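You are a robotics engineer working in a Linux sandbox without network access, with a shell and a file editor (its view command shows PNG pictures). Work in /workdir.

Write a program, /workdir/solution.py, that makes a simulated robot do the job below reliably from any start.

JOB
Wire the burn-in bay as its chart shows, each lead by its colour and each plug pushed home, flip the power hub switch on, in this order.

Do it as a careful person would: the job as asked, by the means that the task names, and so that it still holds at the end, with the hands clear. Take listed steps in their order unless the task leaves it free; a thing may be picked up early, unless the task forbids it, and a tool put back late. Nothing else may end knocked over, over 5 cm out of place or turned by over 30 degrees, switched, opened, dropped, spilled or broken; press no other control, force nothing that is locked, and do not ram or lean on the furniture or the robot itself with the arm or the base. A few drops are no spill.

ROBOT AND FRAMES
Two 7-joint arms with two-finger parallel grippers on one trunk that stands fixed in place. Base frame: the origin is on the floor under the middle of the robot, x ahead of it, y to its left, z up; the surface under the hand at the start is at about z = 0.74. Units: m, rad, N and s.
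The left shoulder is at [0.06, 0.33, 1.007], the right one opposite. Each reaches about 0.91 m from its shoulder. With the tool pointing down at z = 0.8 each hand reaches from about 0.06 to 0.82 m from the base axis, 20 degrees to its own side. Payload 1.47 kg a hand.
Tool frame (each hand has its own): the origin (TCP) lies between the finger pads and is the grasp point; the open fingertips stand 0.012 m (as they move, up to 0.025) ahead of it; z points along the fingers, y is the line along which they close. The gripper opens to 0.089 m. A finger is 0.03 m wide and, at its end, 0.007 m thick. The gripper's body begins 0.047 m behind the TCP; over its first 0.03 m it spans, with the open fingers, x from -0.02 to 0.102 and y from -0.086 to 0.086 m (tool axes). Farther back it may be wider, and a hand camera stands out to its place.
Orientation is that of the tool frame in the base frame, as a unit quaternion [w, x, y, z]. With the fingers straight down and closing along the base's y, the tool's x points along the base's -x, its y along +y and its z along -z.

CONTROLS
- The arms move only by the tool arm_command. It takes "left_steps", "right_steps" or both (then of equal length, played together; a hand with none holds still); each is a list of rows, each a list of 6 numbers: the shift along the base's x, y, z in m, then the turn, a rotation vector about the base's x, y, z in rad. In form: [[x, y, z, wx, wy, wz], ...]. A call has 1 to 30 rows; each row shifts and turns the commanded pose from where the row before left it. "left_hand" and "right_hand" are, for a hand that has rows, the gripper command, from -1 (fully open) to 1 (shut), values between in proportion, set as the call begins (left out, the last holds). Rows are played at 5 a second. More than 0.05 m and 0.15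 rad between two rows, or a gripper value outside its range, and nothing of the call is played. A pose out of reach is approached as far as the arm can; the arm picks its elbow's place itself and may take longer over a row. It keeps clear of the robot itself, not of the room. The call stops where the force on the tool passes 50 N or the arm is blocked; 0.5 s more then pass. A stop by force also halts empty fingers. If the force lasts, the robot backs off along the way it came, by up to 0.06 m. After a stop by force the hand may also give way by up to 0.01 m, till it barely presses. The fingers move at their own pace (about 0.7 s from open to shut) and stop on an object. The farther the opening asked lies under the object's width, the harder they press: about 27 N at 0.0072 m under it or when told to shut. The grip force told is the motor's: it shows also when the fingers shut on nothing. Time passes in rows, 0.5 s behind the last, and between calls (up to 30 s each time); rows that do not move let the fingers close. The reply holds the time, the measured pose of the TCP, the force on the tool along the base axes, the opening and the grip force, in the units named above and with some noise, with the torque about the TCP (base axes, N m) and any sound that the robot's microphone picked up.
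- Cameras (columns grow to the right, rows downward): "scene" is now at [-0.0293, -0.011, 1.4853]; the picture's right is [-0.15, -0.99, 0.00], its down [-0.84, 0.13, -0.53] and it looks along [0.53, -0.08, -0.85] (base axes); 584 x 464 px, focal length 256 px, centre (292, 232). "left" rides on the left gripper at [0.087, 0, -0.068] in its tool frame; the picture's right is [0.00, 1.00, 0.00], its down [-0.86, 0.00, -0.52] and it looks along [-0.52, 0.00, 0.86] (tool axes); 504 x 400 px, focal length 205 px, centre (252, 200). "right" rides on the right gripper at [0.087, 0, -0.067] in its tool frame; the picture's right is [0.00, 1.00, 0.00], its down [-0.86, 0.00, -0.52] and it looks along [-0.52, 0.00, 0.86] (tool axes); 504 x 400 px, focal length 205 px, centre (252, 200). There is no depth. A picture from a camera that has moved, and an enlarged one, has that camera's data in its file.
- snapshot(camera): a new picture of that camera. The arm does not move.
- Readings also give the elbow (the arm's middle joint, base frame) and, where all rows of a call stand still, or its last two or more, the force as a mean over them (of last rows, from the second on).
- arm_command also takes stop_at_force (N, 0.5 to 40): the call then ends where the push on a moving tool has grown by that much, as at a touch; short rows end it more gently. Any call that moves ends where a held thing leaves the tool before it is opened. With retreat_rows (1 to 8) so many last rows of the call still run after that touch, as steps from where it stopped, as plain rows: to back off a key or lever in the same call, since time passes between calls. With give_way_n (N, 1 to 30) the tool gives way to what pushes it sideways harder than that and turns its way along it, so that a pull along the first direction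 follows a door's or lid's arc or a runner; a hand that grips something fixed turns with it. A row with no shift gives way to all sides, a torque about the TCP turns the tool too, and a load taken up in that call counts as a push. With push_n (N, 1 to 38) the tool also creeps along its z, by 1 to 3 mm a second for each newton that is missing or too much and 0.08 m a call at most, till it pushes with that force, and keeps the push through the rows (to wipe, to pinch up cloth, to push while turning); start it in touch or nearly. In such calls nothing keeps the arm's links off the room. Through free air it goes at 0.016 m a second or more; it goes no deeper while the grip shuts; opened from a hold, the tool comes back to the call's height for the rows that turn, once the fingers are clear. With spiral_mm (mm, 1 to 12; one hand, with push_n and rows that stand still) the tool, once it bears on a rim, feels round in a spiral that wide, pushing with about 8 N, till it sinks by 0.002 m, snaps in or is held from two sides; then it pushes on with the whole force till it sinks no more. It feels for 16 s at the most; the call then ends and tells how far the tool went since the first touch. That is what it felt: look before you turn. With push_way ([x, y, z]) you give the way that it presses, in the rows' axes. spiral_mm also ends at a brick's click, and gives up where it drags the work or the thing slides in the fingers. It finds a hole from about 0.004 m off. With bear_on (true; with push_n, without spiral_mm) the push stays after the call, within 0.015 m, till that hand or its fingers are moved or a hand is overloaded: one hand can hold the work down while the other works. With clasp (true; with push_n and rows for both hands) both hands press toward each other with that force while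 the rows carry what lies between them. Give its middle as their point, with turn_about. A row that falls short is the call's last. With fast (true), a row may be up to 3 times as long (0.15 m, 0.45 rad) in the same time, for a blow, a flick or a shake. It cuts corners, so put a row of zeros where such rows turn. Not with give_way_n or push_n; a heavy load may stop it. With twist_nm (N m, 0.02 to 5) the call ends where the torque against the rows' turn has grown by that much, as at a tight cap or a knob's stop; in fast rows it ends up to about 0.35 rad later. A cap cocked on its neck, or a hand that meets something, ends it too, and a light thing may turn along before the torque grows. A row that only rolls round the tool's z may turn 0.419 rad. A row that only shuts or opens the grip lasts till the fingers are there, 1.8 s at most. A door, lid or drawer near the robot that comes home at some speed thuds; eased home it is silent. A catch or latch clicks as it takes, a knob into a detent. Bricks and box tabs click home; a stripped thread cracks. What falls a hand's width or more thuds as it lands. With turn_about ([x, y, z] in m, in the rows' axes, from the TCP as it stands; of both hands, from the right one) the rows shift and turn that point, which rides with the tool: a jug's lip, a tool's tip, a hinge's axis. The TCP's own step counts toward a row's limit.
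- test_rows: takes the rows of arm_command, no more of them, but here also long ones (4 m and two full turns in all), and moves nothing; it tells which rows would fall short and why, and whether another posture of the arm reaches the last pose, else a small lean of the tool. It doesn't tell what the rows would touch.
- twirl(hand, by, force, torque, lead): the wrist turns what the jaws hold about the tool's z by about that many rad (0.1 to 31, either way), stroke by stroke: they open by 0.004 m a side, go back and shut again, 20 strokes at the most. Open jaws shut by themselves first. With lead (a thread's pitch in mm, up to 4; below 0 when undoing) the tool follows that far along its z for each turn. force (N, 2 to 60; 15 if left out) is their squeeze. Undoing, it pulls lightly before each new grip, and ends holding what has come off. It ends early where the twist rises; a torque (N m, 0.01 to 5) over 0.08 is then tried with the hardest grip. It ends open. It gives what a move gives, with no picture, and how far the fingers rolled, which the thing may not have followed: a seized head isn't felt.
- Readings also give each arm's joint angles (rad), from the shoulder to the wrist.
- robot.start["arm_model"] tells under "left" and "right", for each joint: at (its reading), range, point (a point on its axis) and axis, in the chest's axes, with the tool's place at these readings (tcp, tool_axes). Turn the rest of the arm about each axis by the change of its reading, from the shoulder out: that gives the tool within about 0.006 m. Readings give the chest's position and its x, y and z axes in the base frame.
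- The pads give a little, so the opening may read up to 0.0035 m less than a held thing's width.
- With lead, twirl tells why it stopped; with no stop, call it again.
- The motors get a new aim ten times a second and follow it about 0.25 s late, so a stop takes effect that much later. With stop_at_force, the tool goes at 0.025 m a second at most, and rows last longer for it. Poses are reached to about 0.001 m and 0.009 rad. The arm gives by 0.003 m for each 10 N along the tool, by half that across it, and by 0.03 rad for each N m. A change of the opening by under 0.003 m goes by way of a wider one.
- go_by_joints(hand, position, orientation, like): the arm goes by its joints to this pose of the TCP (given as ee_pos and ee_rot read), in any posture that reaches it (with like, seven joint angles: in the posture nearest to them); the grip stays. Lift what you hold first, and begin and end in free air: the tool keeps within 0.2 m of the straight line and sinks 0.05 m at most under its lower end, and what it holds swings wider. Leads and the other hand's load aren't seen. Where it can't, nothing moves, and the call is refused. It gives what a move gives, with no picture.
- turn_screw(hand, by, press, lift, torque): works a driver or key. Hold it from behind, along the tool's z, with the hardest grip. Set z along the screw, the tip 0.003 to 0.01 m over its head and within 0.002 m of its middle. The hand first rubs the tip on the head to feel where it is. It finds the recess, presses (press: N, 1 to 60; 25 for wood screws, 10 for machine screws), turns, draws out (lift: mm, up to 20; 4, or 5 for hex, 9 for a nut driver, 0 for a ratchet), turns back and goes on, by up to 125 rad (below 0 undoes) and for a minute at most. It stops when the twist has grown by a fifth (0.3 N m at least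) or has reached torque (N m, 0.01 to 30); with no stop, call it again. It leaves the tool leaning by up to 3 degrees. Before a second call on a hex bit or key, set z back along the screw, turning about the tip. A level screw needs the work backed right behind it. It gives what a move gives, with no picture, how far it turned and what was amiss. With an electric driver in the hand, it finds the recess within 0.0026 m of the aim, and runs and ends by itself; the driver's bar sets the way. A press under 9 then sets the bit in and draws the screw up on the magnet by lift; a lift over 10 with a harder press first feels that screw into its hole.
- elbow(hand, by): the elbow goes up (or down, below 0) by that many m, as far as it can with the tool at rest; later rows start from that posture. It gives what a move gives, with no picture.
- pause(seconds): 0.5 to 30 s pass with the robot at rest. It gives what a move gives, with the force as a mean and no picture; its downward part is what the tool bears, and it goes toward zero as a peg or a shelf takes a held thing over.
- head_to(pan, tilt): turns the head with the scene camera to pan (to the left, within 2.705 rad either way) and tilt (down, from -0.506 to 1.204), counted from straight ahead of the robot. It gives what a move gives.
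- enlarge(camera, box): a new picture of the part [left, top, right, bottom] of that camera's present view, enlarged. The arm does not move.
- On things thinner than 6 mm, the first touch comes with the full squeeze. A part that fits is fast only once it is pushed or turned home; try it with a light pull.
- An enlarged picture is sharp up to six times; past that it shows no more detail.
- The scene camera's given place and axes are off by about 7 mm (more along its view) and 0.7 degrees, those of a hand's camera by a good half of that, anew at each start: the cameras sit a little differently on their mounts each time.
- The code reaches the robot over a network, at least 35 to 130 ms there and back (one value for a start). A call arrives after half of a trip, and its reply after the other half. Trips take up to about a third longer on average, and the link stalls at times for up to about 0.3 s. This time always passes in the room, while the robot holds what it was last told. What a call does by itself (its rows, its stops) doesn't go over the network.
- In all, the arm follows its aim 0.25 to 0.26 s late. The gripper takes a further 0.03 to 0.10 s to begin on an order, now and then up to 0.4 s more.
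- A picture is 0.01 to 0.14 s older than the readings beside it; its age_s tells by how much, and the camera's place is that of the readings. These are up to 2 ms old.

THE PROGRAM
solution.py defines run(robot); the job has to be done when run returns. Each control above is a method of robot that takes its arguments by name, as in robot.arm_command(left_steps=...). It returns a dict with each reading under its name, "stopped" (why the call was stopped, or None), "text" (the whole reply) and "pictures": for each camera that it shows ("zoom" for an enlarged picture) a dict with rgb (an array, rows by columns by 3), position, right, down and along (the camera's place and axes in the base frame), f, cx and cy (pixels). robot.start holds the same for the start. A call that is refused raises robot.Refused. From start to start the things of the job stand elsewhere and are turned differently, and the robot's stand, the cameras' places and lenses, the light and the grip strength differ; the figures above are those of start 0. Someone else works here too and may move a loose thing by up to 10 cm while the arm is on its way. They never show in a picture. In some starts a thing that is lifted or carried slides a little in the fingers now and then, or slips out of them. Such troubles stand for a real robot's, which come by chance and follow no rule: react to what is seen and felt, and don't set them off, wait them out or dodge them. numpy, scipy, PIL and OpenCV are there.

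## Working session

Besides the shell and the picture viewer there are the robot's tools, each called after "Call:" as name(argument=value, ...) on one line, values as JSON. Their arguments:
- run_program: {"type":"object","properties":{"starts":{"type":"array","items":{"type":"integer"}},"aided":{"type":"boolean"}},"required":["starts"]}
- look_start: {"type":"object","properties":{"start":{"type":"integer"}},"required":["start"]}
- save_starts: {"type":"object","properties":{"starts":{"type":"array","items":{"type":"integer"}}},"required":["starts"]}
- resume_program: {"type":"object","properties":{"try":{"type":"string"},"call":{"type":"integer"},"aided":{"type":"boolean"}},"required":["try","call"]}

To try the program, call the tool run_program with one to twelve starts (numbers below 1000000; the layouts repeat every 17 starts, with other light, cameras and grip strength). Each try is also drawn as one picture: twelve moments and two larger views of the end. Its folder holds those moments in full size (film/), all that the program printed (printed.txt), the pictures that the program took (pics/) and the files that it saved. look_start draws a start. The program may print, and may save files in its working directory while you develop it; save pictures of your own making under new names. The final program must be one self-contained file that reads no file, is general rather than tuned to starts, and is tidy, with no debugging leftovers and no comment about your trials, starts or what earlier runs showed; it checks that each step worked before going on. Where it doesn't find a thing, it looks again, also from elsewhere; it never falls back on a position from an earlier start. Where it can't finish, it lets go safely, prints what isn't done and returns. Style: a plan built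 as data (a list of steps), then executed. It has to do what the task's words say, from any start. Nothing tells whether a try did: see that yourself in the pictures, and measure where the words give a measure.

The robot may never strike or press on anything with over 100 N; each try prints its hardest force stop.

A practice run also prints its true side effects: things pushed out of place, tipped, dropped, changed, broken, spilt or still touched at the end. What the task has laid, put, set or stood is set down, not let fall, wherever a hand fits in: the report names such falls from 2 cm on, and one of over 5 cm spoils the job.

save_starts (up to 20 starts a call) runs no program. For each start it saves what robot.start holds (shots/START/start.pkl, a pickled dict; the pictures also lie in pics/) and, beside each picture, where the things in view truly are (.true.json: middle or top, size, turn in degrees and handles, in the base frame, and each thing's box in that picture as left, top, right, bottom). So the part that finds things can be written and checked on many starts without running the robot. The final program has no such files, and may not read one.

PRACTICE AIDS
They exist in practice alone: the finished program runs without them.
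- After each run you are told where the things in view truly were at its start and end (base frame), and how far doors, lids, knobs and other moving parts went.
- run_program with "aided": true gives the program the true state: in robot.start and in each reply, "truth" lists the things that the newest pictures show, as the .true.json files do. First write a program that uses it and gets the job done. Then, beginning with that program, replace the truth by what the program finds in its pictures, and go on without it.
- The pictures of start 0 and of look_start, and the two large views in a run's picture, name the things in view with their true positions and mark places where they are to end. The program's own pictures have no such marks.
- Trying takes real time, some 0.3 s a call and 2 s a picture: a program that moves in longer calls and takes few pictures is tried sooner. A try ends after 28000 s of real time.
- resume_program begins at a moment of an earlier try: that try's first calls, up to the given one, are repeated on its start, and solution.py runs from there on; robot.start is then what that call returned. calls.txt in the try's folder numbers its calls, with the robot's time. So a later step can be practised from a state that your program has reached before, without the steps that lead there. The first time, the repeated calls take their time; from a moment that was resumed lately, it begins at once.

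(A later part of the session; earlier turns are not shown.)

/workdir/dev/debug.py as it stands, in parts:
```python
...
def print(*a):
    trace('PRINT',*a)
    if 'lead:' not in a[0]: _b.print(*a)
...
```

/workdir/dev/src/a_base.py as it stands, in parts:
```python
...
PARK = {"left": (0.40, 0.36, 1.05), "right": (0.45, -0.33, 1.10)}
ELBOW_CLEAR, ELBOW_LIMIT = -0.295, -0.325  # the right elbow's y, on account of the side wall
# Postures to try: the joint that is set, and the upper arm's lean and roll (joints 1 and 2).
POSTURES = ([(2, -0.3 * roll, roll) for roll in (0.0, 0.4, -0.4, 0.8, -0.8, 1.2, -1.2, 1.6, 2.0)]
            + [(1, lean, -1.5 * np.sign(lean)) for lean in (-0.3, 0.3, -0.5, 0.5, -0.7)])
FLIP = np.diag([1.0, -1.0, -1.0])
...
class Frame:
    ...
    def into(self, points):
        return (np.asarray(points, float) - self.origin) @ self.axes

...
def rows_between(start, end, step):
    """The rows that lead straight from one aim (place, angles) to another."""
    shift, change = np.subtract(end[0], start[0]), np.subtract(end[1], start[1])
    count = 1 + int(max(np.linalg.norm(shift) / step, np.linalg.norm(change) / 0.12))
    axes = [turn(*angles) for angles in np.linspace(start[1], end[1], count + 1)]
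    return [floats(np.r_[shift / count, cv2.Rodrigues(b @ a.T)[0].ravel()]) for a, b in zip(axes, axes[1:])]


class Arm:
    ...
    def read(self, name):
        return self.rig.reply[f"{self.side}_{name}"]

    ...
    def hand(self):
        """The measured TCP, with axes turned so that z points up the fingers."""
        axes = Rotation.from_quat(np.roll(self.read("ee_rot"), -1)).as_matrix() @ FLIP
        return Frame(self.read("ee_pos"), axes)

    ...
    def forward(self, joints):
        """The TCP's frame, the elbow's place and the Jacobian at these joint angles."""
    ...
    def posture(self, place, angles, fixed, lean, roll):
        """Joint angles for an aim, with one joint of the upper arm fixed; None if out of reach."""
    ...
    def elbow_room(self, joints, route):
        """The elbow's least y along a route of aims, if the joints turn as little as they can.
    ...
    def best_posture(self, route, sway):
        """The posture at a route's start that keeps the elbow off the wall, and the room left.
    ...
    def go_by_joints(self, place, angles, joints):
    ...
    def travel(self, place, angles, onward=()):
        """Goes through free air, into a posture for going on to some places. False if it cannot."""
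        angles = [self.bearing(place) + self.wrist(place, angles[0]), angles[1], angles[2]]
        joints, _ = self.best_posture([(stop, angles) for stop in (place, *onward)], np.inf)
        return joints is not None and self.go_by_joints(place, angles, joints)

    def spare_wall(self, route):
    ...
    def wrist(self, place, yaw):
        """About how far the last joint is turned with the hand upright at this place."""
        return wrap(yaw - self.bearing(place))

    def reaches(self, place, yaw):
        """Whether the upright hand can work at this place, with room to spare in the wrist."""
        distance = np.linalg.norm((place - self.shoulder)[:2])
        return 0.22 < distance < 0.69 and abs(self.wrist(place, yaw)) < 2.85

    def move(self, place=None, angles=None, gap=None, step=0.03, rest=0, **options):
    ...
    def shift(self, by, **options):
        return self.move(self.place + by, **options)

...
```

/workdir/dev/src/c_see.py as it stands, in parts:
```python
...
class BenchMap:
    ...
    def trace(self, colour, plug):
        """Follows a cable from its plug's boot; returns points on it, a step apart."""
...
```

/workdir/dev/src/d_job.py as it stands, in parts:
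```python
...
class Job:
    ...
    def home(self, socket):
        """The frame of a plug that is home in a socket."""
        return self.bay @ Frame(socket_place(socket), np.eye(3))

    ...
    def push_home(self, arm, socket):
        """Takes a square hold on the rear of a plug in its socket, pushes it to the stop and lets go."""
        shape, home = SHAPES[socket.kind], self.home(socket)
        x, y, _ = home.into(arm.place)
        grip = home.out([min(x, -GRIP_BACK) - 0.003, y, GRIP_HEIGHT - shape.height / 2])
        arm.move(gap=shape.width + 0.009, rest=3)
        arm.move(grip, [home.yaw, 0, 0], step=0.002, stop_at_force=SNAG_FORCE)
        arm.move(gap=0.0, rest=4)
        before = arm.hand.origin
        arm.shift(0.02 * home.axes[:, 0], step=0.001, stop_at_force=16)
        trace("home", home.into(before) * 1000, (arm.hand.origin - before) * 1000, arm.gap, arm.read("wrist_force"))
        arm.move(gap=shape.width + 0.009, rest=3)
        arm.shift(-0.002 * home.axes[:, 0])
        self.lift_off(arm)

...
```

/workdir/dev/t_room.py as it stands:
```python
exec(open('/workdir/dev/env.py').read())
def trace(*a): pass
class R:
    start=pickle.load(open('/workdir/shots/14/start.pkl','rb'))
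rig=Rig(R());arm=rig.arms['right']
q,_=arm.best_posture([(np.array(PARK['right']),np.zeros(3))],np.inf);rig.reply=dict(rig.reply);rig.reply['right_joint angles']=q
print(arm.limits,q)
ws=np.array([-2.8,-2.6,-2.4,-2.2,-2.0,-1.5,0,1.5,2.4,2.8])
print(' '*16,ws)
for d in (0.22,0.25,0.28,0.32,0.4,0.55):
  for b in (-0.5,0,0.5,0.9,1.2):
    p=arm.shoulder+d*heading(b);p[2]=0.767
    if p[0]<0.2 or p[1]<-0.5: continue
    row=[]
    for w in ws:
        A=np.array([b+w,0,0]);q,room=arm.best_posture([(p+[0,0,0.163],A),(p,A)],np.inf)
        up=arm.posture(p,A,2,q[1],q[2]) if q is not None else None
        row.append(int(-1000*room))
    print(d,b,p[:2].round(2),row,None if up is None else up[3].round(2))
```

```bash
cd /workdir && cat > dev/t_room2.py <<'EOF'
exec(open('/workdir/dev/t_room.py').read().split("print(arm.limits")[0])
np.set_printoptions(precision=2)
for xy in ((0.243,-0.061),(0.26,-0.08),(0.34,-0.18)):
    p=np.r_[xy,0.767];A=np.array([-1.7,0,0]);route=[(p+[0,0,0.163],A),(p,A)];print(xy)
    for P in POSTURES:
        j=arm.posture(*route[0],*P)
        if j is None: print('  ',np.array(P),None);continue
        t,e,J=arm.forward(j);ys=[arm.forward(b)[1][1] for b in np.linspace(q,j,9)]
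        jj=j.copy();sv=[];ey=[]
        for row in rows_between(*route,0.008):
            _,e2,J2=arm.forward(jj);jj=jj+np.linalg.pinv(J2,0.003)@row;sv.append(np.linalg.norm(J2,-2));ey.append(e2[1])
        print('  ',np.array(P),j,e,'room %.3f'%arm.elbow_room(j,route),'way %.3f'%min(ys),'sv %.3f ey %.3f'%(min(sv),min(ey)),jj[:4])
EOF
python dev/t_room2.py
```

```text
(0.243, -0.061)
   [ 2. -0.  0.] [ 0.97 -0.46  0.    2.59 -0.    1.01  2.67] [ 0.01 -0.4   1.29] room -0.398 way -0.398 sv 0.166 ey -0.398 [ 0.97 -0.03 -0.    2.78]
   [ 2.   -0.12  0.4 ] [ 0.54 -0.5   0.4   2.58  0.22  1.03  2.49] [-0.03 -0.36  1.29] room -0.363 way -0.363 sv 0.097 ey -0.363 [ 0.47 -0.03  0.52  2.78]
   [ 2.    0.12 -0.4 ] [ 1.4  -0.5  -0.4   2.58 -0.22  1.03  2.86] [ 0.06 -0.43  1.29] room -0.429 way -0.429 sv 0.097 ey -0.429 [ 1.48 -0.03 -0.52  2.78]
   [ 2.   -0.24  0.8 ] [ 0.09 -0.66  0.8   2.56  0.51  1.13  2.24] [-0.09 -0.31  1.26] room -0.446 way -0.305 sv 0.042 ey -0.305 [-0.28 -0.14  1.33  2.77]
   [ 2.    0.24 -0.8 ] None
   [ 2.   -0.36  1.2 ] None
   [ 2.    0.36 -1.2 ] None
   [ 2.   -0.48  1.6 ] None
   [ 2.  -0.6  2. ] None
   [ 1.  -0.3  1.5] None
   [ 1.   0.3 -1.5] None
   [ 1.  -0.5  1.5] [ 0.52 -0.5   0.42  2.58  0.23  1.03  2.48] [-0.04 -0.36  1.29] room -0.361 way -0.361 sv 0.093 ey -0.361 [ 0.44 -0.03  0.55  2.78]
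   [ 1.   0.5 -1.5] None
   [ 1.  -0.7  1.5] [ 0.03 -0.7   0.84  2.56  0.55  1.16  2.2 ] [-0.1  -0.3   1.25] room -0.428 way -0.296 sv 0.045 ey -0.296 [-0.37 -0.2   1.45  2.76]
(0.26, -0.08)
   [ 2. -0.  0.] [ 0.9  -0.48  0.    2.6  -0.    1.02  2.6 ] [ 0.01 -0.4   1.29] room -0.399 way -0.399 sv 0.162 ey -0.399 [ 0.9  -0.04 -0.    2.8 ]
   [ 2.   -0.12  0.4 ] [ 0.47 -0.52  0.4   2.6   0.23  1.04  2.4 ] [-0.04 -0.36  1.29] room -0.358 way -0.358 sv 0.096 ey -0.358 [ 0.39 -0.05  0.53  2.8 ]
   [ 2.    0.12 -0.4 ] [ 1.32 -0.52 -0.4   2.6  -0.23  1.04  2.79] [ 0.05 -0.43  1.29] room -0.435 way -0.435 sv 0.096 ey -0.435 [ 1.4  -0.05 -0.53  2.8 ]
   [ 2.   -0.24  0.8 ] [ 0.   -0.69  0.8   2.57  0.53  1.15  2.14] [-0.1  -0.29  1.26] room -0.427 way -0.293 sv 0.047 ey -0.293 [-0.34 -0.18  1.34  2.78]
   [ 2.    0.24 -0.8 ] [ 1.73 -0.66 -0.76  2.58 -0.49  1.13  3.01] [ 0.12 -0.47  1.26] room -0.498 way -0.472 sv 0.047 ey -0.472 [ 2.04 -0.13 -1.22  2.79]
   [ 2.   -0.36  1.2 ] None
   [ 2.    0.36 -1.2 ] None
   [ 2.   -0.48  1.6 ] None
   [ 2.  -0.6  2. ] None
   [ 1.  -0.3  1.5] None
   [ 1.   0.3 -1.5] None
   [ 1.  -0.5  1.5] [ 0.57 -0.5   0.3   2.6   0.17  1.03  2.45] [-0.03 -0.37  1.29] room -0.369 way -0.369 sv 0.114 ey -0.369 [ 0.52 -0.05  0.4   2.8 ]
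   [ 1.   0.5 -1.5] None
   [ 1.  -0.7  1.5] [-0.   -0.7   0.81  2.57  0.53  1.15  2.13] [-0.1  -0.29  1.25] room -0.424 way -0.291 sv 0.047 ey -0.291 [-0.36 -0.19  1.36  2.78]
(0.34, -0.18)
   [ 2. -0.  0.] [ 0.49 -0.49  0.    2.61 -0.    1.02  2.19] [-0.02 -0.37  1.29] room -0.373 way -0.373 sv 0.161 ey -0.373 [ 0.49 -0.05 -0.    2.8 ]
   [ 2.   -0.12  0.4 ] [ 0.06 -0.53  0.4   2.6   0.23  1.04  1.99] [-0.05 -0.32  1.28] room -0.316 way -0.316 sv 0.096 ey -0.316 [-0.02 -0.06  0.53  2.8 ]
   [ 2.    0.12 -0.4 ] [ 0.92 -0.53 -0.4   2.6  -0.23  1.04  2.39] [ 0.01 -0.43  1.28] room -0.427 way -0.427 sv 0.096 ey -0.427 [ 1.   -0.06 -0.53  2.8 ]
   [ 2.   -0.24  0.8 ] [-0.4  -0.71  0.8   2.58  0.53  1.16  1.73] [-0.08 -0.23  1.25] room -0.408 way -0.290 sv 0.049 ey -0.256 [-0.74 -0.2   1.34  2.79]
   [ 2.    0.24 -0.8 ] [ 1.38 -0.71 -0.8   2.58 -0.53  1.16  2.65] [ 0.07 -0.5   1.25] room -0.533 way -0.497 sv 0.049 ey -0.497 [ 1.72 -0.19 -1.34  2.79]
   [ 2.   -0.36  1.2 ] None
   [ 2.    0.36 -1.2 ] None
   [ 2.   -0.48  1.6 ] None
   [ 2.  -0.6  2. ] None
   [ 1.  -0.3  1.5] None
   [ 1.   0.3 -1.5] None
   [ 1.  -0.5  1.5] [ 0.24 -0.5   0.23  2.61  0.13  1.03  2.08] [-0.04 -0.34  1.29] room -0.341 way -0.341 sv 0.128 ey -0.341 [ 0.2  -0.05  0.3   2.8 ]
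   [ 1.   0.5 -1.5] [ 3.01  0.58 -2.57  2.6   0.34  1.07  1.9 ] [-0.06 -0.29  1.28] room -0.388 way -0.338 sv 0.069 ey -0.294 [ 2.86  0.07 -2.33  2.8 ]
   [ 1.  -0.7  1.5] [-0.39 -0.7   0.79  2.58  0.52  1.15  1.74] [-0.07 -0.23  1.25] room -0.413 way -0.290 sv 0.049 ey -0.260 [-0.72 -0.18  1.31  2.79]
```

```bash
cd /workdir && sed -i 's/for lean in (-0.3, 0.3, -0.5, 0.5, -0.7)/for lean in (-0.5, -0.7, -0.9, -1.1, -1.3)/' dev/src/a_base.py && python dev/t_room2.py | grep -v "\[ 2\. " ; python dev/t_room.py | grep "^0.2[58]\|^0.32";  time python dev/t_elbow4.py | tail -22 | cut -c1-200
```

```text
(0.243, -0.061)
   [ 1.  -0.5  1.5] [ 0.52 -0.5   0.42  2.58  0.23  1.03  2.48] [-0.04 -0.36  1.29] room -0.361 way -0.361 sv 0.093 ey -0.361 [ 0.44 -0.03  0.55  2.78]
   [ 1.  -0.7  1.5] [ 0.03 -0.7   0.84  2.56  0.55  1.16  2.2 ] [-0.1  -0.3   1.25] room -0.428 way -0.296 sv 0.045 ey -0.296 [-0.37 -0.2   1.45  2.76]
   [ 1.  -0.9  1.5] [-0.19 -0.9   0.99  2.53  0.75  1.31  2.03] [-0.14 -0.25  1.21] room -0.246 way -0.290 sv 0.096 ey -0.246 [-0.48 -0.69  1.61  2.68]
   [ 1.  -1.1  1.5] [-0.35 -1.1   1.05  2.51  0.89  1.47  1.9 ] [-0.16 -0.2   1.16] room -0.202 way -0.290 sv 0.139 ey -0.202 [-0.48 -1.06  1.59  2.66]
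   [ 1.  -1.3  1.5] [-0.48 -1.3   1.06  2.49  1.    1.65  1.79] [-0.16 -0.16  1.11] room -0.163 way -0.290 sv 0.169 ey -0.163 [-0.48 -1.36  1.57  2.65]
(0.26, -0.08)
   [ 1.  -0.5  1.5] [ 0.57 -0.5   0.3   2.6   0.17  1.03  2.45] [-0.03 -0.37  1.29] room -0.369 way -0.369 sv 0.114 ey -0.369 [ 0.52 -0.05  0.4   2.8 ]
   [ 1.  -0.7  1.5] [-0.   -0.7   0.81  2.57  0.53  1.15  2.13] [-0.1  -0.29  1.25] room -0.424 way -0.291 sv 0.047 ey -0.291 [-0.36 -0.19  1.36  2.78]
   [ 1.  -0.9  1.5] [-0.24 -0.9   0.97  2.55  0.73  1.3   1.96] [-0.13 -0.24  1.21] room -0.237 way -0.290 sv 0.091 ey -0.237 [-0.53 -0.66  1.59  2.71]
   [ 1.  -1.1  1.5] [-0.4  -1.1   1.03  2.52  0.88  1.47  1.82] [-0.15 -0.19  1.16] room -0.191 way -0.290 sv 0.135 ey -0.191 [-0.54 -1.05  1.59  2.67]
   [ 1.  -1.3  1.5] [-0.53 -1.3   1.05  2.5   1.    1.64  1.71] [-0.15 -0.15  1.11] room -0.150 way -0.290 sv 0.165 ey -0.150 [-0.54 -1.35  1.56  2.66]
(0.34, -0.18)
   [ 1.  -0.5  1.5] [ 0.24 -0.5   0.23  2.61  0.13  1.03  2.08] [-0.04 -0.34  1.29] room -0.341 way -0.341 sv 0.128 ey -0.341 [ 0.2  -0.05  0.3   2.8 ]
   [ 1.  -0.7  1.5] [-0.39 -0.7   0.79  2.58  0.52  1.15  1.74] [-0.07 -0.23  1.25] room -0.413 way -0.290 sv 0.049 ey -0.260 [-0.72 -0.18  1.31  2.79]
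   [ 1.  -0.9  1.5] [-0.63 -0.9   0.96  2.55  0.73  1.3   1.56] [-0.08 -0.17  1.21] room -0.192 way -0.290 sv 0.089 ey -0.171 [-0.92 -0.64  1.58  2.72]
   [ 1.  -1.1  1.5] [-0.8  -1.1   1.03  2.53  0.87  1.46  1.42] [-0.08 -0.12  1.16] room -0.121 way -0.290 sv 0.133 ey -0.121 [-0.93 -1.04  1.58  2.68]
   [ 1.  -1.3  1.5] [-0.93 -1.3   1.05  2.51  0.99  1.64  1.31] [-0.07 -0.08  1.11] room -0.082 way -0.290 sv 0.164 ey -0.082 [-0.94 -1.35  1.56  2.67]
0.25 -0.5 [ 0.28 -0.45] [295, 295, 295, 295, 295, 295, 295, 295, 295, 295] 3.02
0.25 0 [ 0.31 -0.33] [295, 295, 295, 295, 295, 295, 295, 295, 295, 295] 3.02
0.25 0.5 [ 0.28 -0.21] [295, 295, 295, 295, 295, 295, 295, 295, 295, 378] 3.02
0.25 0.9 [ 0.22 -0.13] [295, 295, 295, 295, 295, 295, 295, 295, 348, 651] 3.02
0.28 -0.5 [ 0.31 -0.46] [295, 295, 295, 295, 295, 295, 295, 295, 295, 299] 2.92
0.28 0 [ 0.34 -0.33] [295, 295, 295, 295, 295, 295, 295, 295, 295, 299] 2.92
0.28 0.5 [ 0.31 -0.2 ] [295, 295, 295, 295, 295, 295, 295, 295, 295, 330] 2.92
0.28 0.9 [ 0.23 -0.11] [295, 295, 295, 295, 295, 295, 295, 295, 328, 546] 2.92
0.32 -0.5 [ 0.34 -0.48] [295, 295, 295, 295, 295, 295, 295, 295, 295, 336] 2.79
0.32 0 [ 0.38 -0.33] [295, 295, 295, 295, 295, 295, 295, 295, 295, 320] 2.79
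0.32 0.5 [ 0.34 -0.18] [295, 295, 295, 295, 295, 295, 295, 295, 295, 316] 2.79
0.32 0.9 [ 0.26 -0.08] [295, 295, 295, 295, 295, 295, 295, 295, 295, 428] 2.79
[-0.338 -0.336 -0.334 -0.29 ] [-0.138 -0.059 -0.039] 23 [[ 0.     0.     0.     0.004  0.023]
 [-0.021 -0.001  0.     0.     0.   ]] 0.32396878878275553 [-0.488 -0.323  0.4    1.958  0.124  1.483 -0.118] [ 0.028 -0.29   1.3  ]
Counter({(np.float64(-0.5), np.float64(-0.3), np.float64(0.4)): 120})
real	1m39.271s
user	1m25.504s
sys	0m0.290s
```

```bash
cd /workdir && python - <<'EOF'
def sub(f, old, new):
    s = open(f).read()
    assert s.count(old) == 1, (f, old, s.count(old))
    open(f, 'w').write(s.replace(old, new))
A, C, D = 'dev/src/a_base.py', 'dev/src/c_see.py', 'dev/src/d_job.py'
sub(A, "[(1, lean, -1.5 * np.sign(lean)) for lean in (-0.5, -0.7, -0.9, -1.1, -1.3)])", "[(1, lean, 1.5) for lean in (-0.9, -1.1)])")
sub(A, "ELBOW_CLEAR, ELBOW_LIMIT = -0.295, -0.325  # the right elbow's y, on account of the side wall\n",
       "# The right elbow's y, on account of the side wall: well clear, time to swing it in, too near.\nELBOW_CLEAR, ELBOW_LIMIT, ELBOW_NEAR = -0.295, -0.325, -0.36\n")
sub(A, '''        joints, _ = self.best_posture([(stop, angles) for stop in (place, *onward)], np.inf)
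        return joints is not None and self.go_by_joints(place, angles, joints)
''', '''        joints, room = self.best_posture([(stop, angles) for stop in (place, *onward)], np.inf)
        trace("travel", self.side, room, joints) if room < ELBOW_CLEAR or joints[1] < -0.85 else None
        if joints is None or (onward and room < ELBOW_NEAR):
            return False
        return self.go_by_joints(place, angles, joints)
''')
sub(A, '''        distance = np.linalg.norm((place - self.shoulder)[:2])
        return 0.22 < distance < 0.69 and abs(self.wrist(place, yaw)) < 2.85
''', '''        distance, wrist = np.linalg.norm((place - self.shoulder)[:2]), self.wrist(place, yaw)
        walled_in = self.side == "right" and distance < 0.35 and wrist > 2.2
        return 0.22 < distance < 0.69 and abs(wrist) < 2.85 and not walled_in
''')
sub(D, '''        before = arm.hand.origin
        arm.shift(0.02 * home.axes[:, 0], step=0.001, stop_at_force=16)
        trace("home", home.into(before) * 1000, (arm.hand.origin - before) * 1000, arm.gap, arm.read("wrist_force"))
''', '''        trace("home", home.into(arm.hand.origin) * 1000, arm.gap)
        arm.shift(0.02 * home.axes[:, 0], step=0.001, stop_at_force=16)
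        trace("home", home.into(arm.hand.origin) * 1000, arm.gap)
''')
EOF
cat > dev/final.sh <<'EOF'
# the solution without traces and without the debug module
cd /workdir && cat dev/src/*.py | grep -v '^ *trace(' > solution.py && python -m py_compile solution.py
EOF
sh dev/final.sh; grep -n "trace" solution.py | cut -c1-120; awk 'length>110{print FILENAME": "FNR": "length}' solution.py | wc -l; awk 'length>115{print FNR": "length}' solution.py | tr '\n' ' '; python -m pyflakes solution.py 2>&1 | head; sh dev/build.sh; python dev/t_elbow4.py | tail -8 | cut -c1-200
```

```text
826:                       self.trace(colour, plug)[:int(length / TRACE_STEP)]]
861:    def trace(self, colour, plug):
1085:            points = bench.trace(colour, self.home(socket))
1293:        points = np.r_[[self.over(plug.out([-BODY - BOOT, 0, 0]), CABLE / 2)], bench.trace(colour, plug)[:count]]
1295:            rest = bench.trace(colour, end)[20:21 + count - len(points)][::-1] if end is not plug else []
29
703: 118 835: 125 911: 116 1040: 118 1096: 120 1173: 116 1409: 122 
python3.13: No module named pyflakes
[-0.338 -0.336 -0.334 -0.29 ] [-0.114 -0.054 -0.035] 87 [[ 0.     0.     0.     0.003  0.02 ]
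 [-0.018 -0.001  0.     0.     0.   ]] 0.2575447456041972 [-0.488 -0.323  0.4    1.958  0.124  1.483 -0.118] [ 0.028 -0.29   1.3  ]
Counter({(np.float64(-0.5), np.float64(-0.3), np.float64(0.4)): 120})
```

Call:
run_program(starts=[55,54,63,62,52,64,61,59,58,53,57,66], aided=true)

```text
start 55: the program ran to its end; ended at 834 s after 428 calls; force stops 0; side effects: none; picture: runs/027_start55/film.png
truly, at the start (base frame, m): purple usb lead middle [0.513, 0.146, 0.743]; purple plug middle [0.471, 0.066, 0.744], turned 153.0 degrees; purple plug middle [0.507, 0.048, 0.744], turned 153.0 degrees; yellow network lead middle [0.397, 0.099, 0.743]; yellow plug middle [0.35, -0.009, 0.746], turned 167.0 degrees; yellow plug middle [0.389, -0.018, 0.746], turned 167.0 degrees; green network lead middle [0.409, -0.234, 0.743]; green plug middle [0.421, -0.1, 0.746], turned 12.0 degrees; green plug middle [0.46, -0.092, 0.746], turned 12.0 degrees; red power lead middle [0.237, 0.072, 0.743]; red plug middle [0.242, -0.063, 0.746], turned -170.0 degrees; red plug middle [0.281, -0.056, 0.746], turned -170.0 degrees; orange power lead middle [0.406, -0.328, 0.743]; orange plug middle [0.402, -0.212, 0.746], turned -8.0 degrees; orange plug middle [0.442, -0.218, 0.746], turned -8.0 degrees; power hub switch middle [0.597, -0.172, 0.813], slid to 0.0 (shut 0.0, open 0.016)
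truly, at the end (base frame, m): purple usb lead middle [0.442, 0.165, 0.762]; purple plug middle [0.53, 0.151, 0.778], turned -90.0 degrees; purple plug middle [0.53, 0.212, 0.778], turned -90.0 degrees; yellow network lead middle [0.419, 0.069, 0.76]; yellow plug middle [0.533, 0.022, 0.778], turned -90.0 degrees; yellow plug middle [0.532, 0.114, 0.778], turned -90.0 degrees; green network lead middle [0.407, -0.164, 0.756]; green plug middle [0.532, -0.05, 0.778], turned -90.0 degrees; green plug middle [0.532, -0.314, 0.778], turned -90.0 degrees; red power lead middle [0.407, -0.031, 0.758]; red plug middle [0.531, -0.142, 0.778], turned -90.0 degrees; red plug middle [0.531, 0.077, 0.778], turned -90.0 degrees; orange power lead middle [0.421, -0.285, 0.76]; orange plug middle [0.531, -0.218, 0.778], turned -90.0 degrees; orange plug middle [0.531, -0.351, 0.778], turned -90.0 degrees; power hub switch middle [0.597, -0.188, 0.813], slid to 0.016 (shut 0.0, open 0.016)
truly, parts that move: power hub switch slides from 0 (shut) to 16 (open) mm: 0 at the start, 0 to 16 on the way, 16 at the end
The bay is wired and the power hub is on.

start 54: the program ran to its end; ended at 737 s after 375 calls; force stops 0; side effects: none; picture: runs/027_start54/film.png
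truly, at the start (base frame, m): purple usb lead middle [0.463, 0.024, 0.742]; purple plug middle [0.46, -0.072, 0.744], turned -170.0 degrees; purple plug middle [0.499, -0.065, 0.744], turned -170.0 degrees; yellow network lead middle [0.348, 0.09, 0.745]; yellow plug middle [0.356, -0.028, 0.746], turned -160.0 degrees; yellow plug middle [0.426, -0.008, 0.746], turned -151.0 degrees; green network lead middle [0.414, -0.397, 0.742]; green plug middle [0.44, -0.261, 0.746], turned -2.0 degrees; green plug middle [0.48, -0.263, 0.746], turned -2.0 degrees; red power lead middle [0.338, 0.077, 0.744]; red plug middle [0.241, -0.02, 0.746], turned 145.0 degrees; red plug middle [0.279, -0.046, 0.746], turned 148.0 degrees; orange power lead middle [0.274, -0.31, 0.743]; orange plug middle [0.304, -0.197, 0.746], turned -25.0 degrees; orange plug middle [0.34, -0.214, 0.746], turned -25.0 degrees; power hub switch middle [0.597, -0.172, 0.813], slid to 0.0 (shut 0.0, open 0.016)
truly, at the end (base frame, m): purple usb lead middle [0.438, 0.182, 0.765]; purple plug middle [0.53, 0.151, 0.778], turned -90.0 degrees; purple plug middle [0.53, 0.212, 0.778], turned -90.0 degrees; yellow network lead middle [0.425, 0.041, 0.761]; yellow plug middle [0.532, 0.022, 0.778], turned -90.0 degrees; yellow plug middle [0.532, 0.114, 0.778], turned -90.0 degrees; green network lead middle [0.403, -0.173, 0.754]; green plug middle [0.532, -0.05, 0.778], turned -90.0 degrees; green plug middle [0.532, -0.314, 0.778], turned -90.0 degrees; red power lead middle [0.427, -0.028, 0.765]; red plug middle [0.531, 0.077, 0.778], turned -90.0 degrees; red plug middle [0.531, -0.142, 0.778], turned -90.0 degrees; orange power lead middle [0.434, -0.286, 0.762]; orange plug middle [0.531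, -0.351, 0.778], turned -90.0 degrees; orange plug middle [0.531, -0.218, 0.778], turned -90.0 degrees; power hub switch middle [0.597, -0.188, 0.813], slid to 0.016 (shut 0.0, open 0.016)
truly, parts that move: power hub switch slides from 0 (shut) to 16 (open) mm: 0 at the start, 0 to 16 on the way, 16 at the end
The bay is wired and the power hub is on.

start 63: the program ran to its end; ended at 1634 s after 791 calls; force stops 0; side effects: none; picture: runs/027_start63/film.png
truly, at the start (base frame, m): purple usb lead middle [0.532, 0.099, 0.742]; purple plug middle [0.468, 0.027, 0.745], turned 150.0 degrees; purple plug middle [0.503, 0.007, 0.744], turned 150.0 degrees; yellow network lead middle [0.426, 0.037, 0.743]; yellow plug middle [0.449, -0.063, 0.746], turned 177.0 degrees; yellow plug middle [0.489, -0.065, 0.746], turned 177.0 degrees; green network lead middle [0.557, -0.367, 0.742]; green plug middle [0.538, -0.231, 0.746], turned 19.0 degrees; green plug middle [0.576, -0.218, 0.746], turned 19.0 degrees; red power lead middle [0.275, 0.161, 0.742]; red plug middle [0.295, 0.027, 0.746], turned -163.0 degrees; red plug middle [0.333, 0.038, 0.746], turned -163.0 degrees; orange power lead middle [0.378, -0.167, 0.743]; orange plug middle [0.296, -0.085, 0.746], turned 35.0 degrees; orange plug middle [0.329, -0.062, 0.746], turned 35.0 degrees; power hub switch middle [0.647, -0.172, 0.813], slid to 0.0 (shut 0.0, open 0.016)
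truly, at the end (base frame, m): purple usb lead middle [0.5, 0.21, 0.762]; purple plug middle [0.58, 0.151, 0.779], turned -90.0 degrees; purple plug middle [0.58, 0.212, 0.779], turned -90.0 degrees; yellow network lead middle [0.477, 0.039, 0.76]; yellow plug middle [0.582, 0.022, 0.778], turned -90.0 degrees; yellow plug middle [0.582, 0.114, 0.778], turned -90.0 degrees; green network lead middle [0.467, -0.192, 0.773]; green plug middle [0.582, -0.05, 0.778], turned 90.0 degrees; green plug middle [0.582, -0.314, 0.778], turned -91.0 degrees; red power lead middle [0.456, -0.031, 0.758]; red plug middle [0.58, -0.142, 0.778], turned -91.0 degrees; red plug middle [0.581, 0.077, 0.778], turned -89.0 degrees; orange power lead middle [0.482, -0.292, 0.772]; orange plug middle [0.58, -0.351, 0.778], turned -91.0 degrees; orange plug middle [0.581, -0.218, 0.778], turned 93.0 degrees; power hub switch middle [0.647, -0.188, 0.813], slid to 0.016 (shut 0.0, open 0.016)
truly, parts that move: power hub switch slides from 0 (shut) to 16 (open) mm: 0 at the start, 0 to 16 on the way, 16 at the end
The bay is wired and the power hub is on.

start 62: the program ran to its end; ended at 642 s after 327 calls; force stops 0; side effects: none; picture: runs/027_start62/film.png
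truly, at the start (base frame, m): purple usb lead middle [0.462, 0.062, 0.742]; purple plug middle [0.46, -0.036, 0.744], turned -162.0 degrees; purple plug middle [0.498, -0.024, 0.744], turned -163.0 degrees; yellow network lead middle [0.415, 0.153, 0.743]; yellow plug middle [0.38, 0.041, 0.746], turned 172.0 degrees; yellow plug middle [0.419, 0.035, 0.746], turned 172.0 degrees; green network lead middle [0.518, -0.372, 0.743]; green plug middle [0.476, -0.23, 0.746], turned 9.0 degrees; green plug middle [0.516, -0.224, 0.746], turned 9.0 degrees; red power lead middle [0.287, 0.139, 0.743]; red plug middle [0.299, 0.004, 0.746], turned -166.0 degrees; red plug middle [0.338, 0.013, 0.746], turned -167.0 degrees; orange power lead middle [0.322, -0.241, 0.743]; orange plug middle [0.33, -0.125, 0.746], turned -14.0 degrees; orange plug middle [0.368, -0.135, 0.746], turned -14.0 degrees; power hub switch middle [0.647, -0.172, 0.813], slid to 0.0 (shut 0.0, open 0.016)
truly, at the end (base frame, m): purple usb lead middle [0.489, 0.191, 0.765]; purple plug middle [0.58, 0.151, 0.778], turned -90.0 degrees; purple plug middle [0.58, 0.212, 0.778], turned -90.0 degrees; yellow network lead middle [0.469, 0.069, 0.76]; yellow plug middle [0.583, 0.022, 0.778], turned -90.0 degrees; yellow plug middle [0.582, 0.114, 0.778], turned -90.0 degrees; green network lead middle [0.452, -0.184, 0.756]; green plug middle [0.582, -0.05, 0.778], turned -90.0 degrees; green plug middle [0.582, -0.314, 0.778], turned -90.0 degrees; red power lead middle [0.457, -0.031, 0.76]; red plug middle [0.581, -0.142, 0.779], turned -90.0 degrees; red plug middle [0.581, 0.077, 0.778], turned -90.0 degrees; orange power lead middle [0.47, -0.286, 0.762]; orange plug middle [0.581, -0.218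, 0.779], turned -89.0 degrees; orange plug middle [0.581, -0.351, 0.778], turned -90.0 degrees; power hub switch middle [0.647, -0.188, 0.813], slid to 0.016 (shut 0.0, open 0.016)
truly, parts that move: power hub switch slides from 0 (shut) to 16 (open) mm: 0 at the start, 0 to 16 on the way, 16 at the end
The bay is wired and the power hub is on.

start 52: the program ran to its end; ended at 666 s after 330 calls; force stops 0; side effects: none; picture: runs/027_start52/film.png
truly, at the start (base frame, m): purple usb lead middle [0.462, 0.147, 0.742]; purple plug middle [0.461, 0.05, 0.744], turned -168.0 degrees; purple plug middle [0.5, 0.059, 0.744], turned -168.0 degrees; yellow network lead middle [0.372, -0.003, 0.743]; yellow plug middle [0.353, -0.119, 0.746], turned -179.0 degrees; yellow plug middle [0.393, -0.118, 0.746], turned -179.0 degrees; green network lead middle [0.44, -0.333, 0.743]; green plug middle [0.442, -0.186, 0.746], turned -6.0 degrees; green plug middle [0.48, -0.191, 0.746], turned -8.0 degrees; red power lead middle [0.351, 0.092, 0.744]; red plug middle [0.295, -0.035, 0.746], turned 165.0 degrees; red plug middle [0.336, -0.039, 0.747], turned 162.0 degrees; orange power lead middle [0.396, -0.331, 0.744]; orange plug middle [0.358, -0.216, 0.746], turned 10.0 degrees; orange plug middle [0.391, -0.222, 0.746], turned 15.0 degrees; power hub switch middle [0.647, -0.172, 0.813], slid to 0.0 (shut 0.0, open 0.016)
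truly, at the end (base frame, m): purple usb lead middle [0.488, 0.182, 0.765]; purple plug middle [0.58, 0.151, 0.779], turned -90.0 degrees; purple plug middle [0.58, 0.212, 0.778], turned -90.0 degrees; yellow network lead middle [0.469, 0.069, 0.76]; yellow plug middle [0.582, 0.022, 0.778], turned -90.0 degrees; yellow plug middle [0.582, 0.114, 0.778], turned -90.0 degrees; green network lead middle [0.482, -0.22, 0.76]; green plug middle [0.582, -0.05, 0.778], turned -90.0 degrees; green plug middle [0.582, -0.314, 0.778], turned -90.0 degrees; red power lead middle [0.456, -0.032, 0.758]; red plug middle [0.581, -0.142, 0.778], turned -90.0 degrees; red plug middle [0.581, 0.077, 0.778], turned -90.0 degrees; orange power lead middle [0.47, -0.28, 0.762]; orange plug middle [0.581, -0.218, 0.778], turned -89.0 degrees; orange plug middle [0.58, -0.351, 0.779], turned -90.0 degrees; power hub switch middle [0.647, -0.188, 0.813], slid to 0.016 (shut 0.0, open 0.016)
truly, parts that move: power hub switch slides from 0 (shut) to 16 (open) mm: 0 at the start, 0 to 16 on the way, 16 at the end
The bay is wired and the power hub is on.

start 64: the program ran to its end; ended at 664 s after 329 calls; force stops 0; side effects: none; picture: runs/027_start64/film.png
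truly, at the start (base frame, m): purple usb lead middle [0.503, 0.127, 0.742]; purple plug middle [0.528, 0.034, 0.744], turned -153.0 degrees; purple plug middle [0.564, 0.052, 0.744], turned -153.0 degrees; yellow network lead middle [0.518, 0.004, 0.743]; yellow plug middle [0.553, -0.044, 0.746], turned 153.0 degrees; yellow plug middle [0.589, -0.062, 0.746], turned 153.0 degrees; green network lead middle [0.499, -0.286, 0.743]; green plug middle [0.531, -0.142, 0.746], turned -20.0 degrees; green plug middle [0.569, -0.156, 0.746], turned -20.0 degrees; red power lead middle [0.303, 0.167, 0.736]; red plug middle [0.332, 0.034, 0.746], turned -157.0 degrees; red plug middle [0.369, 0.05, 0.746], turned -157.0 degrees; orange power lead middle [0.331, -0.168, 0.743]; orange plug middle [0.341, -0.052, 0.746], turned -15.0 degrees; orange plug middle [0.38, -0.062, 0.746], turned -15.0 degrees; power hub switch middle [0.697, -0.172, 0.813], slid to 0.0 (shut 0.0, open 0.016)
truly, at the end (base frame, m): purple usb lead middle [0.538, 0.182, 0.761]; purple plug middle [0.631, 0.151, 0.778], turned -90.0 degrees; purple plug middle [0.631, 0.212, 0.778], turned -90.0 degrees; yellow network lead middle [0.592, 0.0, 0.76]; yellow plug middle [0.632, 0.022, 0.778], turned -90.0 degrees; yellow plug middle [0.633, 0.114, 0.778], turned -90.0 degrees; green network lead middle [0.502, -0.183, 0.755]; green plug middle [0.633, -0.05, 0.778], turned -90.0 degrees; green plug middle [0.632, -0.314, 0.778], turned -90.0 degrees; red power lead middle [0.507, -0.031, 0.759]; red plug middle [0.631, -0.142, 0.778], turned -90.0 degrees; red plug middle [0.631, 0.077, 0.778], turned -89.0 degrees; orange power lead middle [0.52, -0.286, 0.76]; orange plug middle [0.631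, -0.218, 0.778], turned -90.0 degrees; orange plug middle [0.631, -0.351, 0.778], turned -90.0 degrees; power hub switch middle [0.697, -0.188, 0.813], slid to 0.016 (shut 0.0, open 0.016)
truly, parts that move: power hub switch slides from 0 (shut) to 16 (open) mm: 0 at the start, 0 to 16 on the way, 16 at the end
The bay is wired and the power hub is on.

start 61: the program ran to its end; ended at 742 s after 351 calls; force stops 0; side effects: none; picture: runs/027_start61/film.png
truly, at the start (base frame, m): purple usb lead middle [0.497, 0.091, 0.742]; purple plug middle [0.477, -0.003, 0.744], turned -180.0 degrees; purple plug middle [0.517, -0.003, 0.744], turned 180.0 degrees; yellow network lead middle [0.301, 0.183, 0.744]; yellow plug middle [0.342, 0.069, 0.746], turned -148.0 degrees; yellow plug middle [0.377, 0.095, 0.746], turned -151.0 degrees; green network lead middle [0.384, -0.257, 0.743]; green plug middle [0.411, -0.112, 0.746], turned -18.0 degrees; green plug middle [0.449, -0.125, 0.746], turned -18.0 degrees; red power lead middle [0.332, 0.179, 0.743]; red plug middle [0.243, 0.083, 0.746], turned 148.0 degrees; red plug middle [0.277, 0.049, 0.746], turned 150.0 degrees; orange power lead middle [0.281, -0.347, 0.743]; orange plug middle [0.286, -0.231, 0.746], turned -12.0 degrees; orange plug middle [0.325, -0.239, 0.746], turned -12.0 degrees; power hub switch middle [0.597, -0.172, 0.813], slid to 0.0 (shut 0.0, open 0.016)
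truly, at the end (base frame, m): purple usb lead middle [0.446, 0.187, 0.763]; purple plug middle [0.53, 0.212, 0.778], turned -89.0 degrees; purple plug middle [0.531, 0.151, 0.778], turned -90.0 degrees; yellow network lead middle [0.432, 0.04, 0.781]; yellow plug middle [0.532, 0.022, 0.778], turned -90.0 degrees; yellow plug middle [0.532, 0.114, 0.778], turned -90.0 degrees; green network lead middle [0.402, -0.184, 0.756]; green plug middle [0.532, -0.05, 0.778], turned -90.0 degrees; green plug middle [0.532, -0.314, 0.778], turned -90.0 degrees; red power lead middle [0.423, -0.017, 0.772]; red plug middle [0.531, -0.142, 0.778], turned -90.0 degrees; red plug middle [0.531, 0.077, 0.778], turned -89.0 degrees; orange power lead middle [0.42, -0.286, 0.761]; orange plug middle [0.531, -0.218, 0.779], turned -90.0 degrees; orange plug middle [0.531, -0.351, 0.778], turned -90.0 degrees; power hub switch middle [0.597, -0.188, 0.813], slid to 0.016 (shut 0.0, open 0.016)
truly, parts that move: power hub switch slides from 0 (shut) to 16 (open) mm: 0 at the start, 0 to 16 on the way, 16 at the end
The bay is wired and the power hub is on.

start 59: the program ran to its end; ended at 821 s after 392 calls; force stops 0; side effects: none; picture: runs/027_start59/film.png
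truly, at the start (base frame, m): purple usb lead middle [0.582, 0.124, 0.742]; purple plug middle [0.521, 0.049, 0.744], turned 153.0 degrees; purple plug middle [0.556, 0.031, 0.744], turned 153.0 degrees; yellow network lead middle [0.505, 0.021, 0.743]; yellow plug middle [0.549, -0.054, 0.746], turned 178.0 degrees; yellow plug middle [0.589, -0.056, 0.746], turned 178.0 degrees; green network lead middle [0.605, -0.302, 0.742]; green plug middle [0.571, -0.168, 0.746], turned 23.0 degrees; green plug middle [0.608, -0.153, 0.746], turned 23.0 degrees; red power lead middle [0.374, 0.113, 0.743]; red plug middle [0.345, -0.02, 0.746], turned 176.0 degrees; red plug middle [0.385, -0.023, 0.746], turned 176.0 degrees; orange power lead middle [0.418, -0.224, 0.743]; orange plug middle [0.36, -0.123, 0.746], turned 20.0 degrees; orange plug middle [0.397, -0.109, 0.746], turned 20.0 degrees; power hub switch middle [0.697, -0.172, 0.813], slid to 0.0 (shut 0.0, open 0.016)
truly, at the end (base frame, m): purple usb lead middle [0.608, 0.188, 0.764]; purple plug middle [0.631, 0.151, 0.778], turned -90.0 degrees; purple plug middle [0.63, 0.212, 0.778], turned -90.0 degrees; yellow network lead middle [0.524, 0.048, 0.756]; yellow plug middle [0.632, 0.022, 0.778], turned -90.0 degrees; yellow plug middle [0.632, 0.114, 0.778], turned -90.0 degrees; green network lead middle [0.503, -0.168, 0.756]; green plug middle [0.632, -0.05, 0.778], turned -90.0 degrees; green plug middle [0.632, -0.314, 0.778], turned -91.0 degrees; red power lead middle [0.507, -0.032, 0.759]; red plug middle [0.631, -0.142, 0.778], turned -90.0 degrees; red plug middle [0.631, 0.077, 0.778], turned -90.0 degrees; orange power lead middle [0.52, -0.286, 0.762]; orange plug middle [0.63, -0.218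, 0.779], turned -89.0 degrees; orange plug middle [0.63, -0.351, 0.779], turned -90.0 degrees; power hub switch middle [0.697, -0.188, 0.813], slid to 0.016 (shut 0.0, open 0.016)
truly, parts that move: power hub switch slides from 0 (shut) to 16 (open) mm: 0 at the start, 0 to 16 on the way, 16 at the end
The bay is wired and the power hub is on.

start 58: the program ran to its end; ended at 1077 s after 544 calls; force stops 0; side effects: none; picture: runs/027_start58/film.png
truly, at the start (base frame, m): purple usb lead middle [0.489, -0.002, 0.743]; purple plug middle [0.488, -0.082, 0.744], turned 168.0 degrees; purple plug middle [0.527, -0.091, 0.744], turned 168.0 degrees; yellow network lead middle [0.439, 0.066, 0.743]; yellow plug middle [0.41, -0.048, 0.746], turned 176.0 degrees; yellow plug middle [0.45, -0.051, 0.746], turned 175.0 degrees; green network lead middle [0.425, -0.313, 0.743]; green plug middle [0.494, -0.182, 0.746], turned -35.0 degrees; green plug middle [0.526, -0.205, 0.746], turned -35.0 degrees; red power lead middle [0.307, 0.096, 0.743]; red plug middle [0.254, -0.029, 0.746], turned 165.0 degrees; red plug middle [0.293, -0.039, 0.746], turned 165.0 degrees; orange power lead middle [0.262, -0.296, 0.743]; orange plug middle [0.296, -0.186, 0.746], turned -27.0 degrees; orange plug middle [0.332, -0.204, 0.746], turned -27.0 degrees; power hub switch middle [0.597, -0.172, 0.813], slid to 0.0 (shut 0.0, open 0.016)
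truly, at the end (base frame, m): purple usb lead middle [0.454, 0.182, 0.763]; purple plug middle [0.53, 0.212, 0.778], turned -91.0 degrees; purple plug middle [0.531, 0.151, 0.778], turned -90.0 degrees; yellow network lead middle [0.43, 0.103, 0.76]; yellow plug middle [0.532, 0.022, 0.778], turned -90.0 degrees; yellow plug middle [0.532, 0.114, 0.778], turned -90.0 degrees; green network lead middle [0.403, -0.18, 0.759]; green plug middle [0.532, -0.314, 0.778], turned 90.0 degrees; green plug middle [0.532, -0.05, 0.778], turned 90.0 degrees; red power lead middle [0.407, -0.031, 0.76]; red plug middle [0.531, -0.142, 0.779], turned -90.0 degrees; red plug middle [0.531, 0.077, 0.778], turned -90.0 degrees; orange power lead middle [0.42, -0.286, 0.761]; orange plug middle [0.531, -0.218, 0.778], turned -90.0 degrees; orange plug middle [0.531, -0.351, 0.778], turned -90.0 degrees; power hub switch middle [0.597, -0.188, 0.813], slid to 0.016 (shut 0.0, open 0.016)
truly, parts that move: power hub switch slides from 0 (shut) to 16 (open) mm: 0 at the start, 0 to 16 on the way, 16 at the end
The bay is wired and the power hub is on.

start 53: the program ran to its end; ended at 863 s after 441 calls; force stops 0; side effects: none; picture: runs/027_start53/film.png
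truly, at the start (base frame, m): purple usb lead middle [0.476, 0.026, 0.742]; purple plug middle [0.448, -0.066, 0.744], turned 175.0 degrees; purple plug middle [0.487, -0.069, 0.744], turned 175.0 degrees; yellow network lead middle [0.332, 0.056, 0.744]; yellow plug middle [0.347, -0.06, 0.746], turned -163.0 degrees; yellow plug middle [0.386, -0.049, 0.746], turned -163.0 degrees; green network lead middle [0.402, -0.369, 0.743]; green plug middle [0.436, -0.225, 0.746], turned -21.0 degrees; green plug middle [0.473, -0.24, 0.746], turned -21.0 degrees; red power lead middle [0.295, 0.11, 0.743]; red plug middle [0.258, -0.021, 0.746], turned 173.0 degrees; red plug middle [0.29, -0.024, 0.746], turned 173.0 degrees; orange power lead middle [0.306, -0.307, 0.743]; orange plug middle [0.26, -0.2, 0.746], turned 13.0 degrees; orange plug middle [0.299, -0.191, 0.746], turned 13.0 degrees; power hub switch middle [0.597, -0.222, 0.813], slid to 0.0 (shut 0.0, open 0.016)
truly, at the end (base frame, m): purple usb lead middle [0.438, 0.132, 0.764]; purple plug middle [0.53, 0.101, 0.778], turned -90.0 degrees; purple plug middle [0.53, 0.162, 0.778], turned -90.0 degrees; yellow network lead middle [0.423, -0.007, 0.761]; yellow plug middle [0.532, -0.028, 0.778], turned -90.0 degrees; yellow plug middle [0.532, 0.064, 0.778], turned -90.0 degrees; green network lead middle [0.402, -0.231, 0.755]; green plug middle [0.532, -0.1, 0.778], turned -90.0 degrees; green plug middle [0.532, -0.364, 0.778], turned -90.0 degrees; red power lead middle [0.428, -0.077, 0.763]; red plug middle [0.531, 0.027, 0.778], turned -90.0 degrees; red plug middle [0.531, -0.192, 0.778], turned -90.0 degrees; orange power lead middle [0.421, -0.336, 0.76]; orange plug middle [0.531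, -0.268, 0.778], turned -90.0 degrees; orange plug middle [0.531, -0.401, 0.778], turned -90.0 degrees; power hub switch middle [0.597, -0.238, 0.813], slid to 0.016 (shut 0.0, open 0.016)
truly, parts that move: power hub switch slides from 0 (shut) to 16 (open) mm: 0 at the start, 0 to 16 on the way, 16 at the end
The bay is wired and the power hub is on.

start 57: the program ran to its end; ended at 707 s after 350 calls; force stops 0; side effects: none; picture: runs/027_start57/film.png
truly, at the start (base frame, m): purple usb lead middle [0.47, 0.026, 0.742]; purple plug middle [0.447, -0.068, 0.744], turned 178.0 degrees; purple plug middle [0.487, -0.069, 0.744], turned 178.0 degrees; yellow network lead middle [0.354, 0.07, 0.743]; yellow plug middle [0.339, -0.05, 0.746], turned -177.0 degrees; yellow plug middle [0.381, -0.042, 0.746], turned 178.0 degrees; green network lead middle [0.469, -0.385, 0.743]; green plug middle [0.44, -0.24, 0.746], turned 4.0 degrees; green plug middle [0.48, -0.237, 0.746], turned 4.0 degrees; red power lead middle [0.352, 0.134, 0.744]; red plug middle [0.255, 0.038, 0.746], turned 143.0 degrees; red plug middle [0.288, 0.015, 0.746], turned 147.0 degrees; orange power lead middle [0.325, -0.246, 0.743]; orange plug middle [0.302, -0.132, 0.746], turned 2.0 degrees; orange plug middle [0.342, -0.131, 0.746], turned 2.0 degrees; power hub switch middle [0.597, -0.222, 0.813], slid to 0.0 (shut 0.0, open 0.016)
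truly, at the end (base frame, m): purple usb lead middle [0.438, 0.132, 0.762]; purple plug middle [0.531, 0.101, 0.778], turned -90.0 degrees; purple plug middle [0.53, 0.162, 0.778], turned -90.0 degrees; yellow network lead middle [0.419, 0.019, 0.76]; yellow plug middle [0.532, -0.028, 0.778], turned -90.0 degrees; yellow plug middle [0.533, 0.064, 0.778], turned -90.0 degrees; green network lead middle [0.445, -0.27, 0.763]; green plug middle [0.532, -0.101, 0.778], turned -88.0 degrees; green plug middle [0.532, -0.364, 0.778], turned -90.0 degrees; red power lead middle [0.406, -0.083, 0.76]; red plug middle [0.53, -0.192, 0.779], turned -91.0 degrees; red plug middle [0.53, 0.027, 0.778], turned -90.0 degrees; orange power lead middle [0.433, -0.344, 0.772]; orange plug middle [0.531, -0.401, 0.778], turned -90.0 degrees; orange plug middle [0.53, -0.268, 0.777], turned 84.0 degrees; power hub switch middle [0.597, -0.238, 0.813], slid to 0.016 (shut 0.0, open 0.016)
truly, parts that move: power hub switch slides from 0 (shut) to 16 (open) mm: 0 at the start, 0 to 16 on the way, 16 at the end
The bay is wired and the power hub is on.

start 66: the program ran to its end; ended at 861 s after 430 calls; force stops 0; side effects: none; picture: runs/027_start66/film.png
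truly, at the start (base frame, m): purple usb lead middle [0.517, 0.179, 0.742]; purple plug middle [0.472, 0.103, 0.744], turned 146.0 degrees; purple plug middle [0.505, 0.08, 0.744], turned 146.0 degrees; yellow network lead middle [0.433, 0.089, 0.743]; yellow plug middle [0.385, -0.009, 0.746], turned 147.0 degrees; yellow plug middle [0.418, -0.031, 0.746], turned 147.0 degrees; green network lead middle [0.504, -0.369, 0.743]; green plug middle [0.491, -0.244, 0.746], turned 33.0 degrees; green plug middle [0.524, -0.223, 0.746], turned 33.0 degrees; red power lead middle [0.278, 0.19, 0.743]; red plug middle [0.254, 0.056, 0.746], turned 178.0 degrees; red plug middle [0.294, 0.055, 0.746], turned 178.0 degrees; orange power lead middle [0.296, -0.192, 0.743]; orange plug middle [0.256, -0.083, 0.746], turned 10.0 degrees; orange plug middle [0.296, -0.076, 0.746], turned 10.0 degrees; power hub switch middle [0.597, -0.172, 0.813], slid to 0.0 (shut 0.0, open 0.016)
truly, at the end (base frame, m): purple usb lead middle [0.44, 0.171, 0.761]; purple plug middle [0.53, 0.151, 0.778], turned -90.0 degrees; purple plug middle [0.53, 0.212, 0.779], turned -90.0 degrees; yellow network lead middle [0.422, 0.048, 0.761]; yellow plug middle [0.532, 0.022, 0.778], turned -90.0 degrees; yellow plug middle [0.532, 0.114, 0.778], turned -90.0 degrees; green network lead middle [0.406, -0.161, 0.756]; green plug middle [0.532, -0.05, 0.778], turned -90.0 degrees; green plug middle [0.532, -0.314, 0.778], turned -90.0 degrees; red power lead middle [0.407, -0.032, 0.759]; red plug middle [0.531, -0.142, 0.778], turned -90.0 degrees; red plug middle [0.531, 0.077, 0.778], turned -90.0 degrees; orange power lead middle [0.42, -0.286, 0.761]; orange plug middle [0.531, -0.218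, 0.778], turned -90.0 degrees; orange plug middle [0.531, -0.351, 0.778], turned -90.0 degrees; power hub switch middle [0.597, -0.188, 0.813], slid to 0.016 (shut 0.0, open 0.016)
truly, parts that move: power hub switch slides from 0 (shut) to 16 (open) mm: 0 at the start, 0 to 16 on the way, 16 at the end
The bay is wired and the power hub is on.
```

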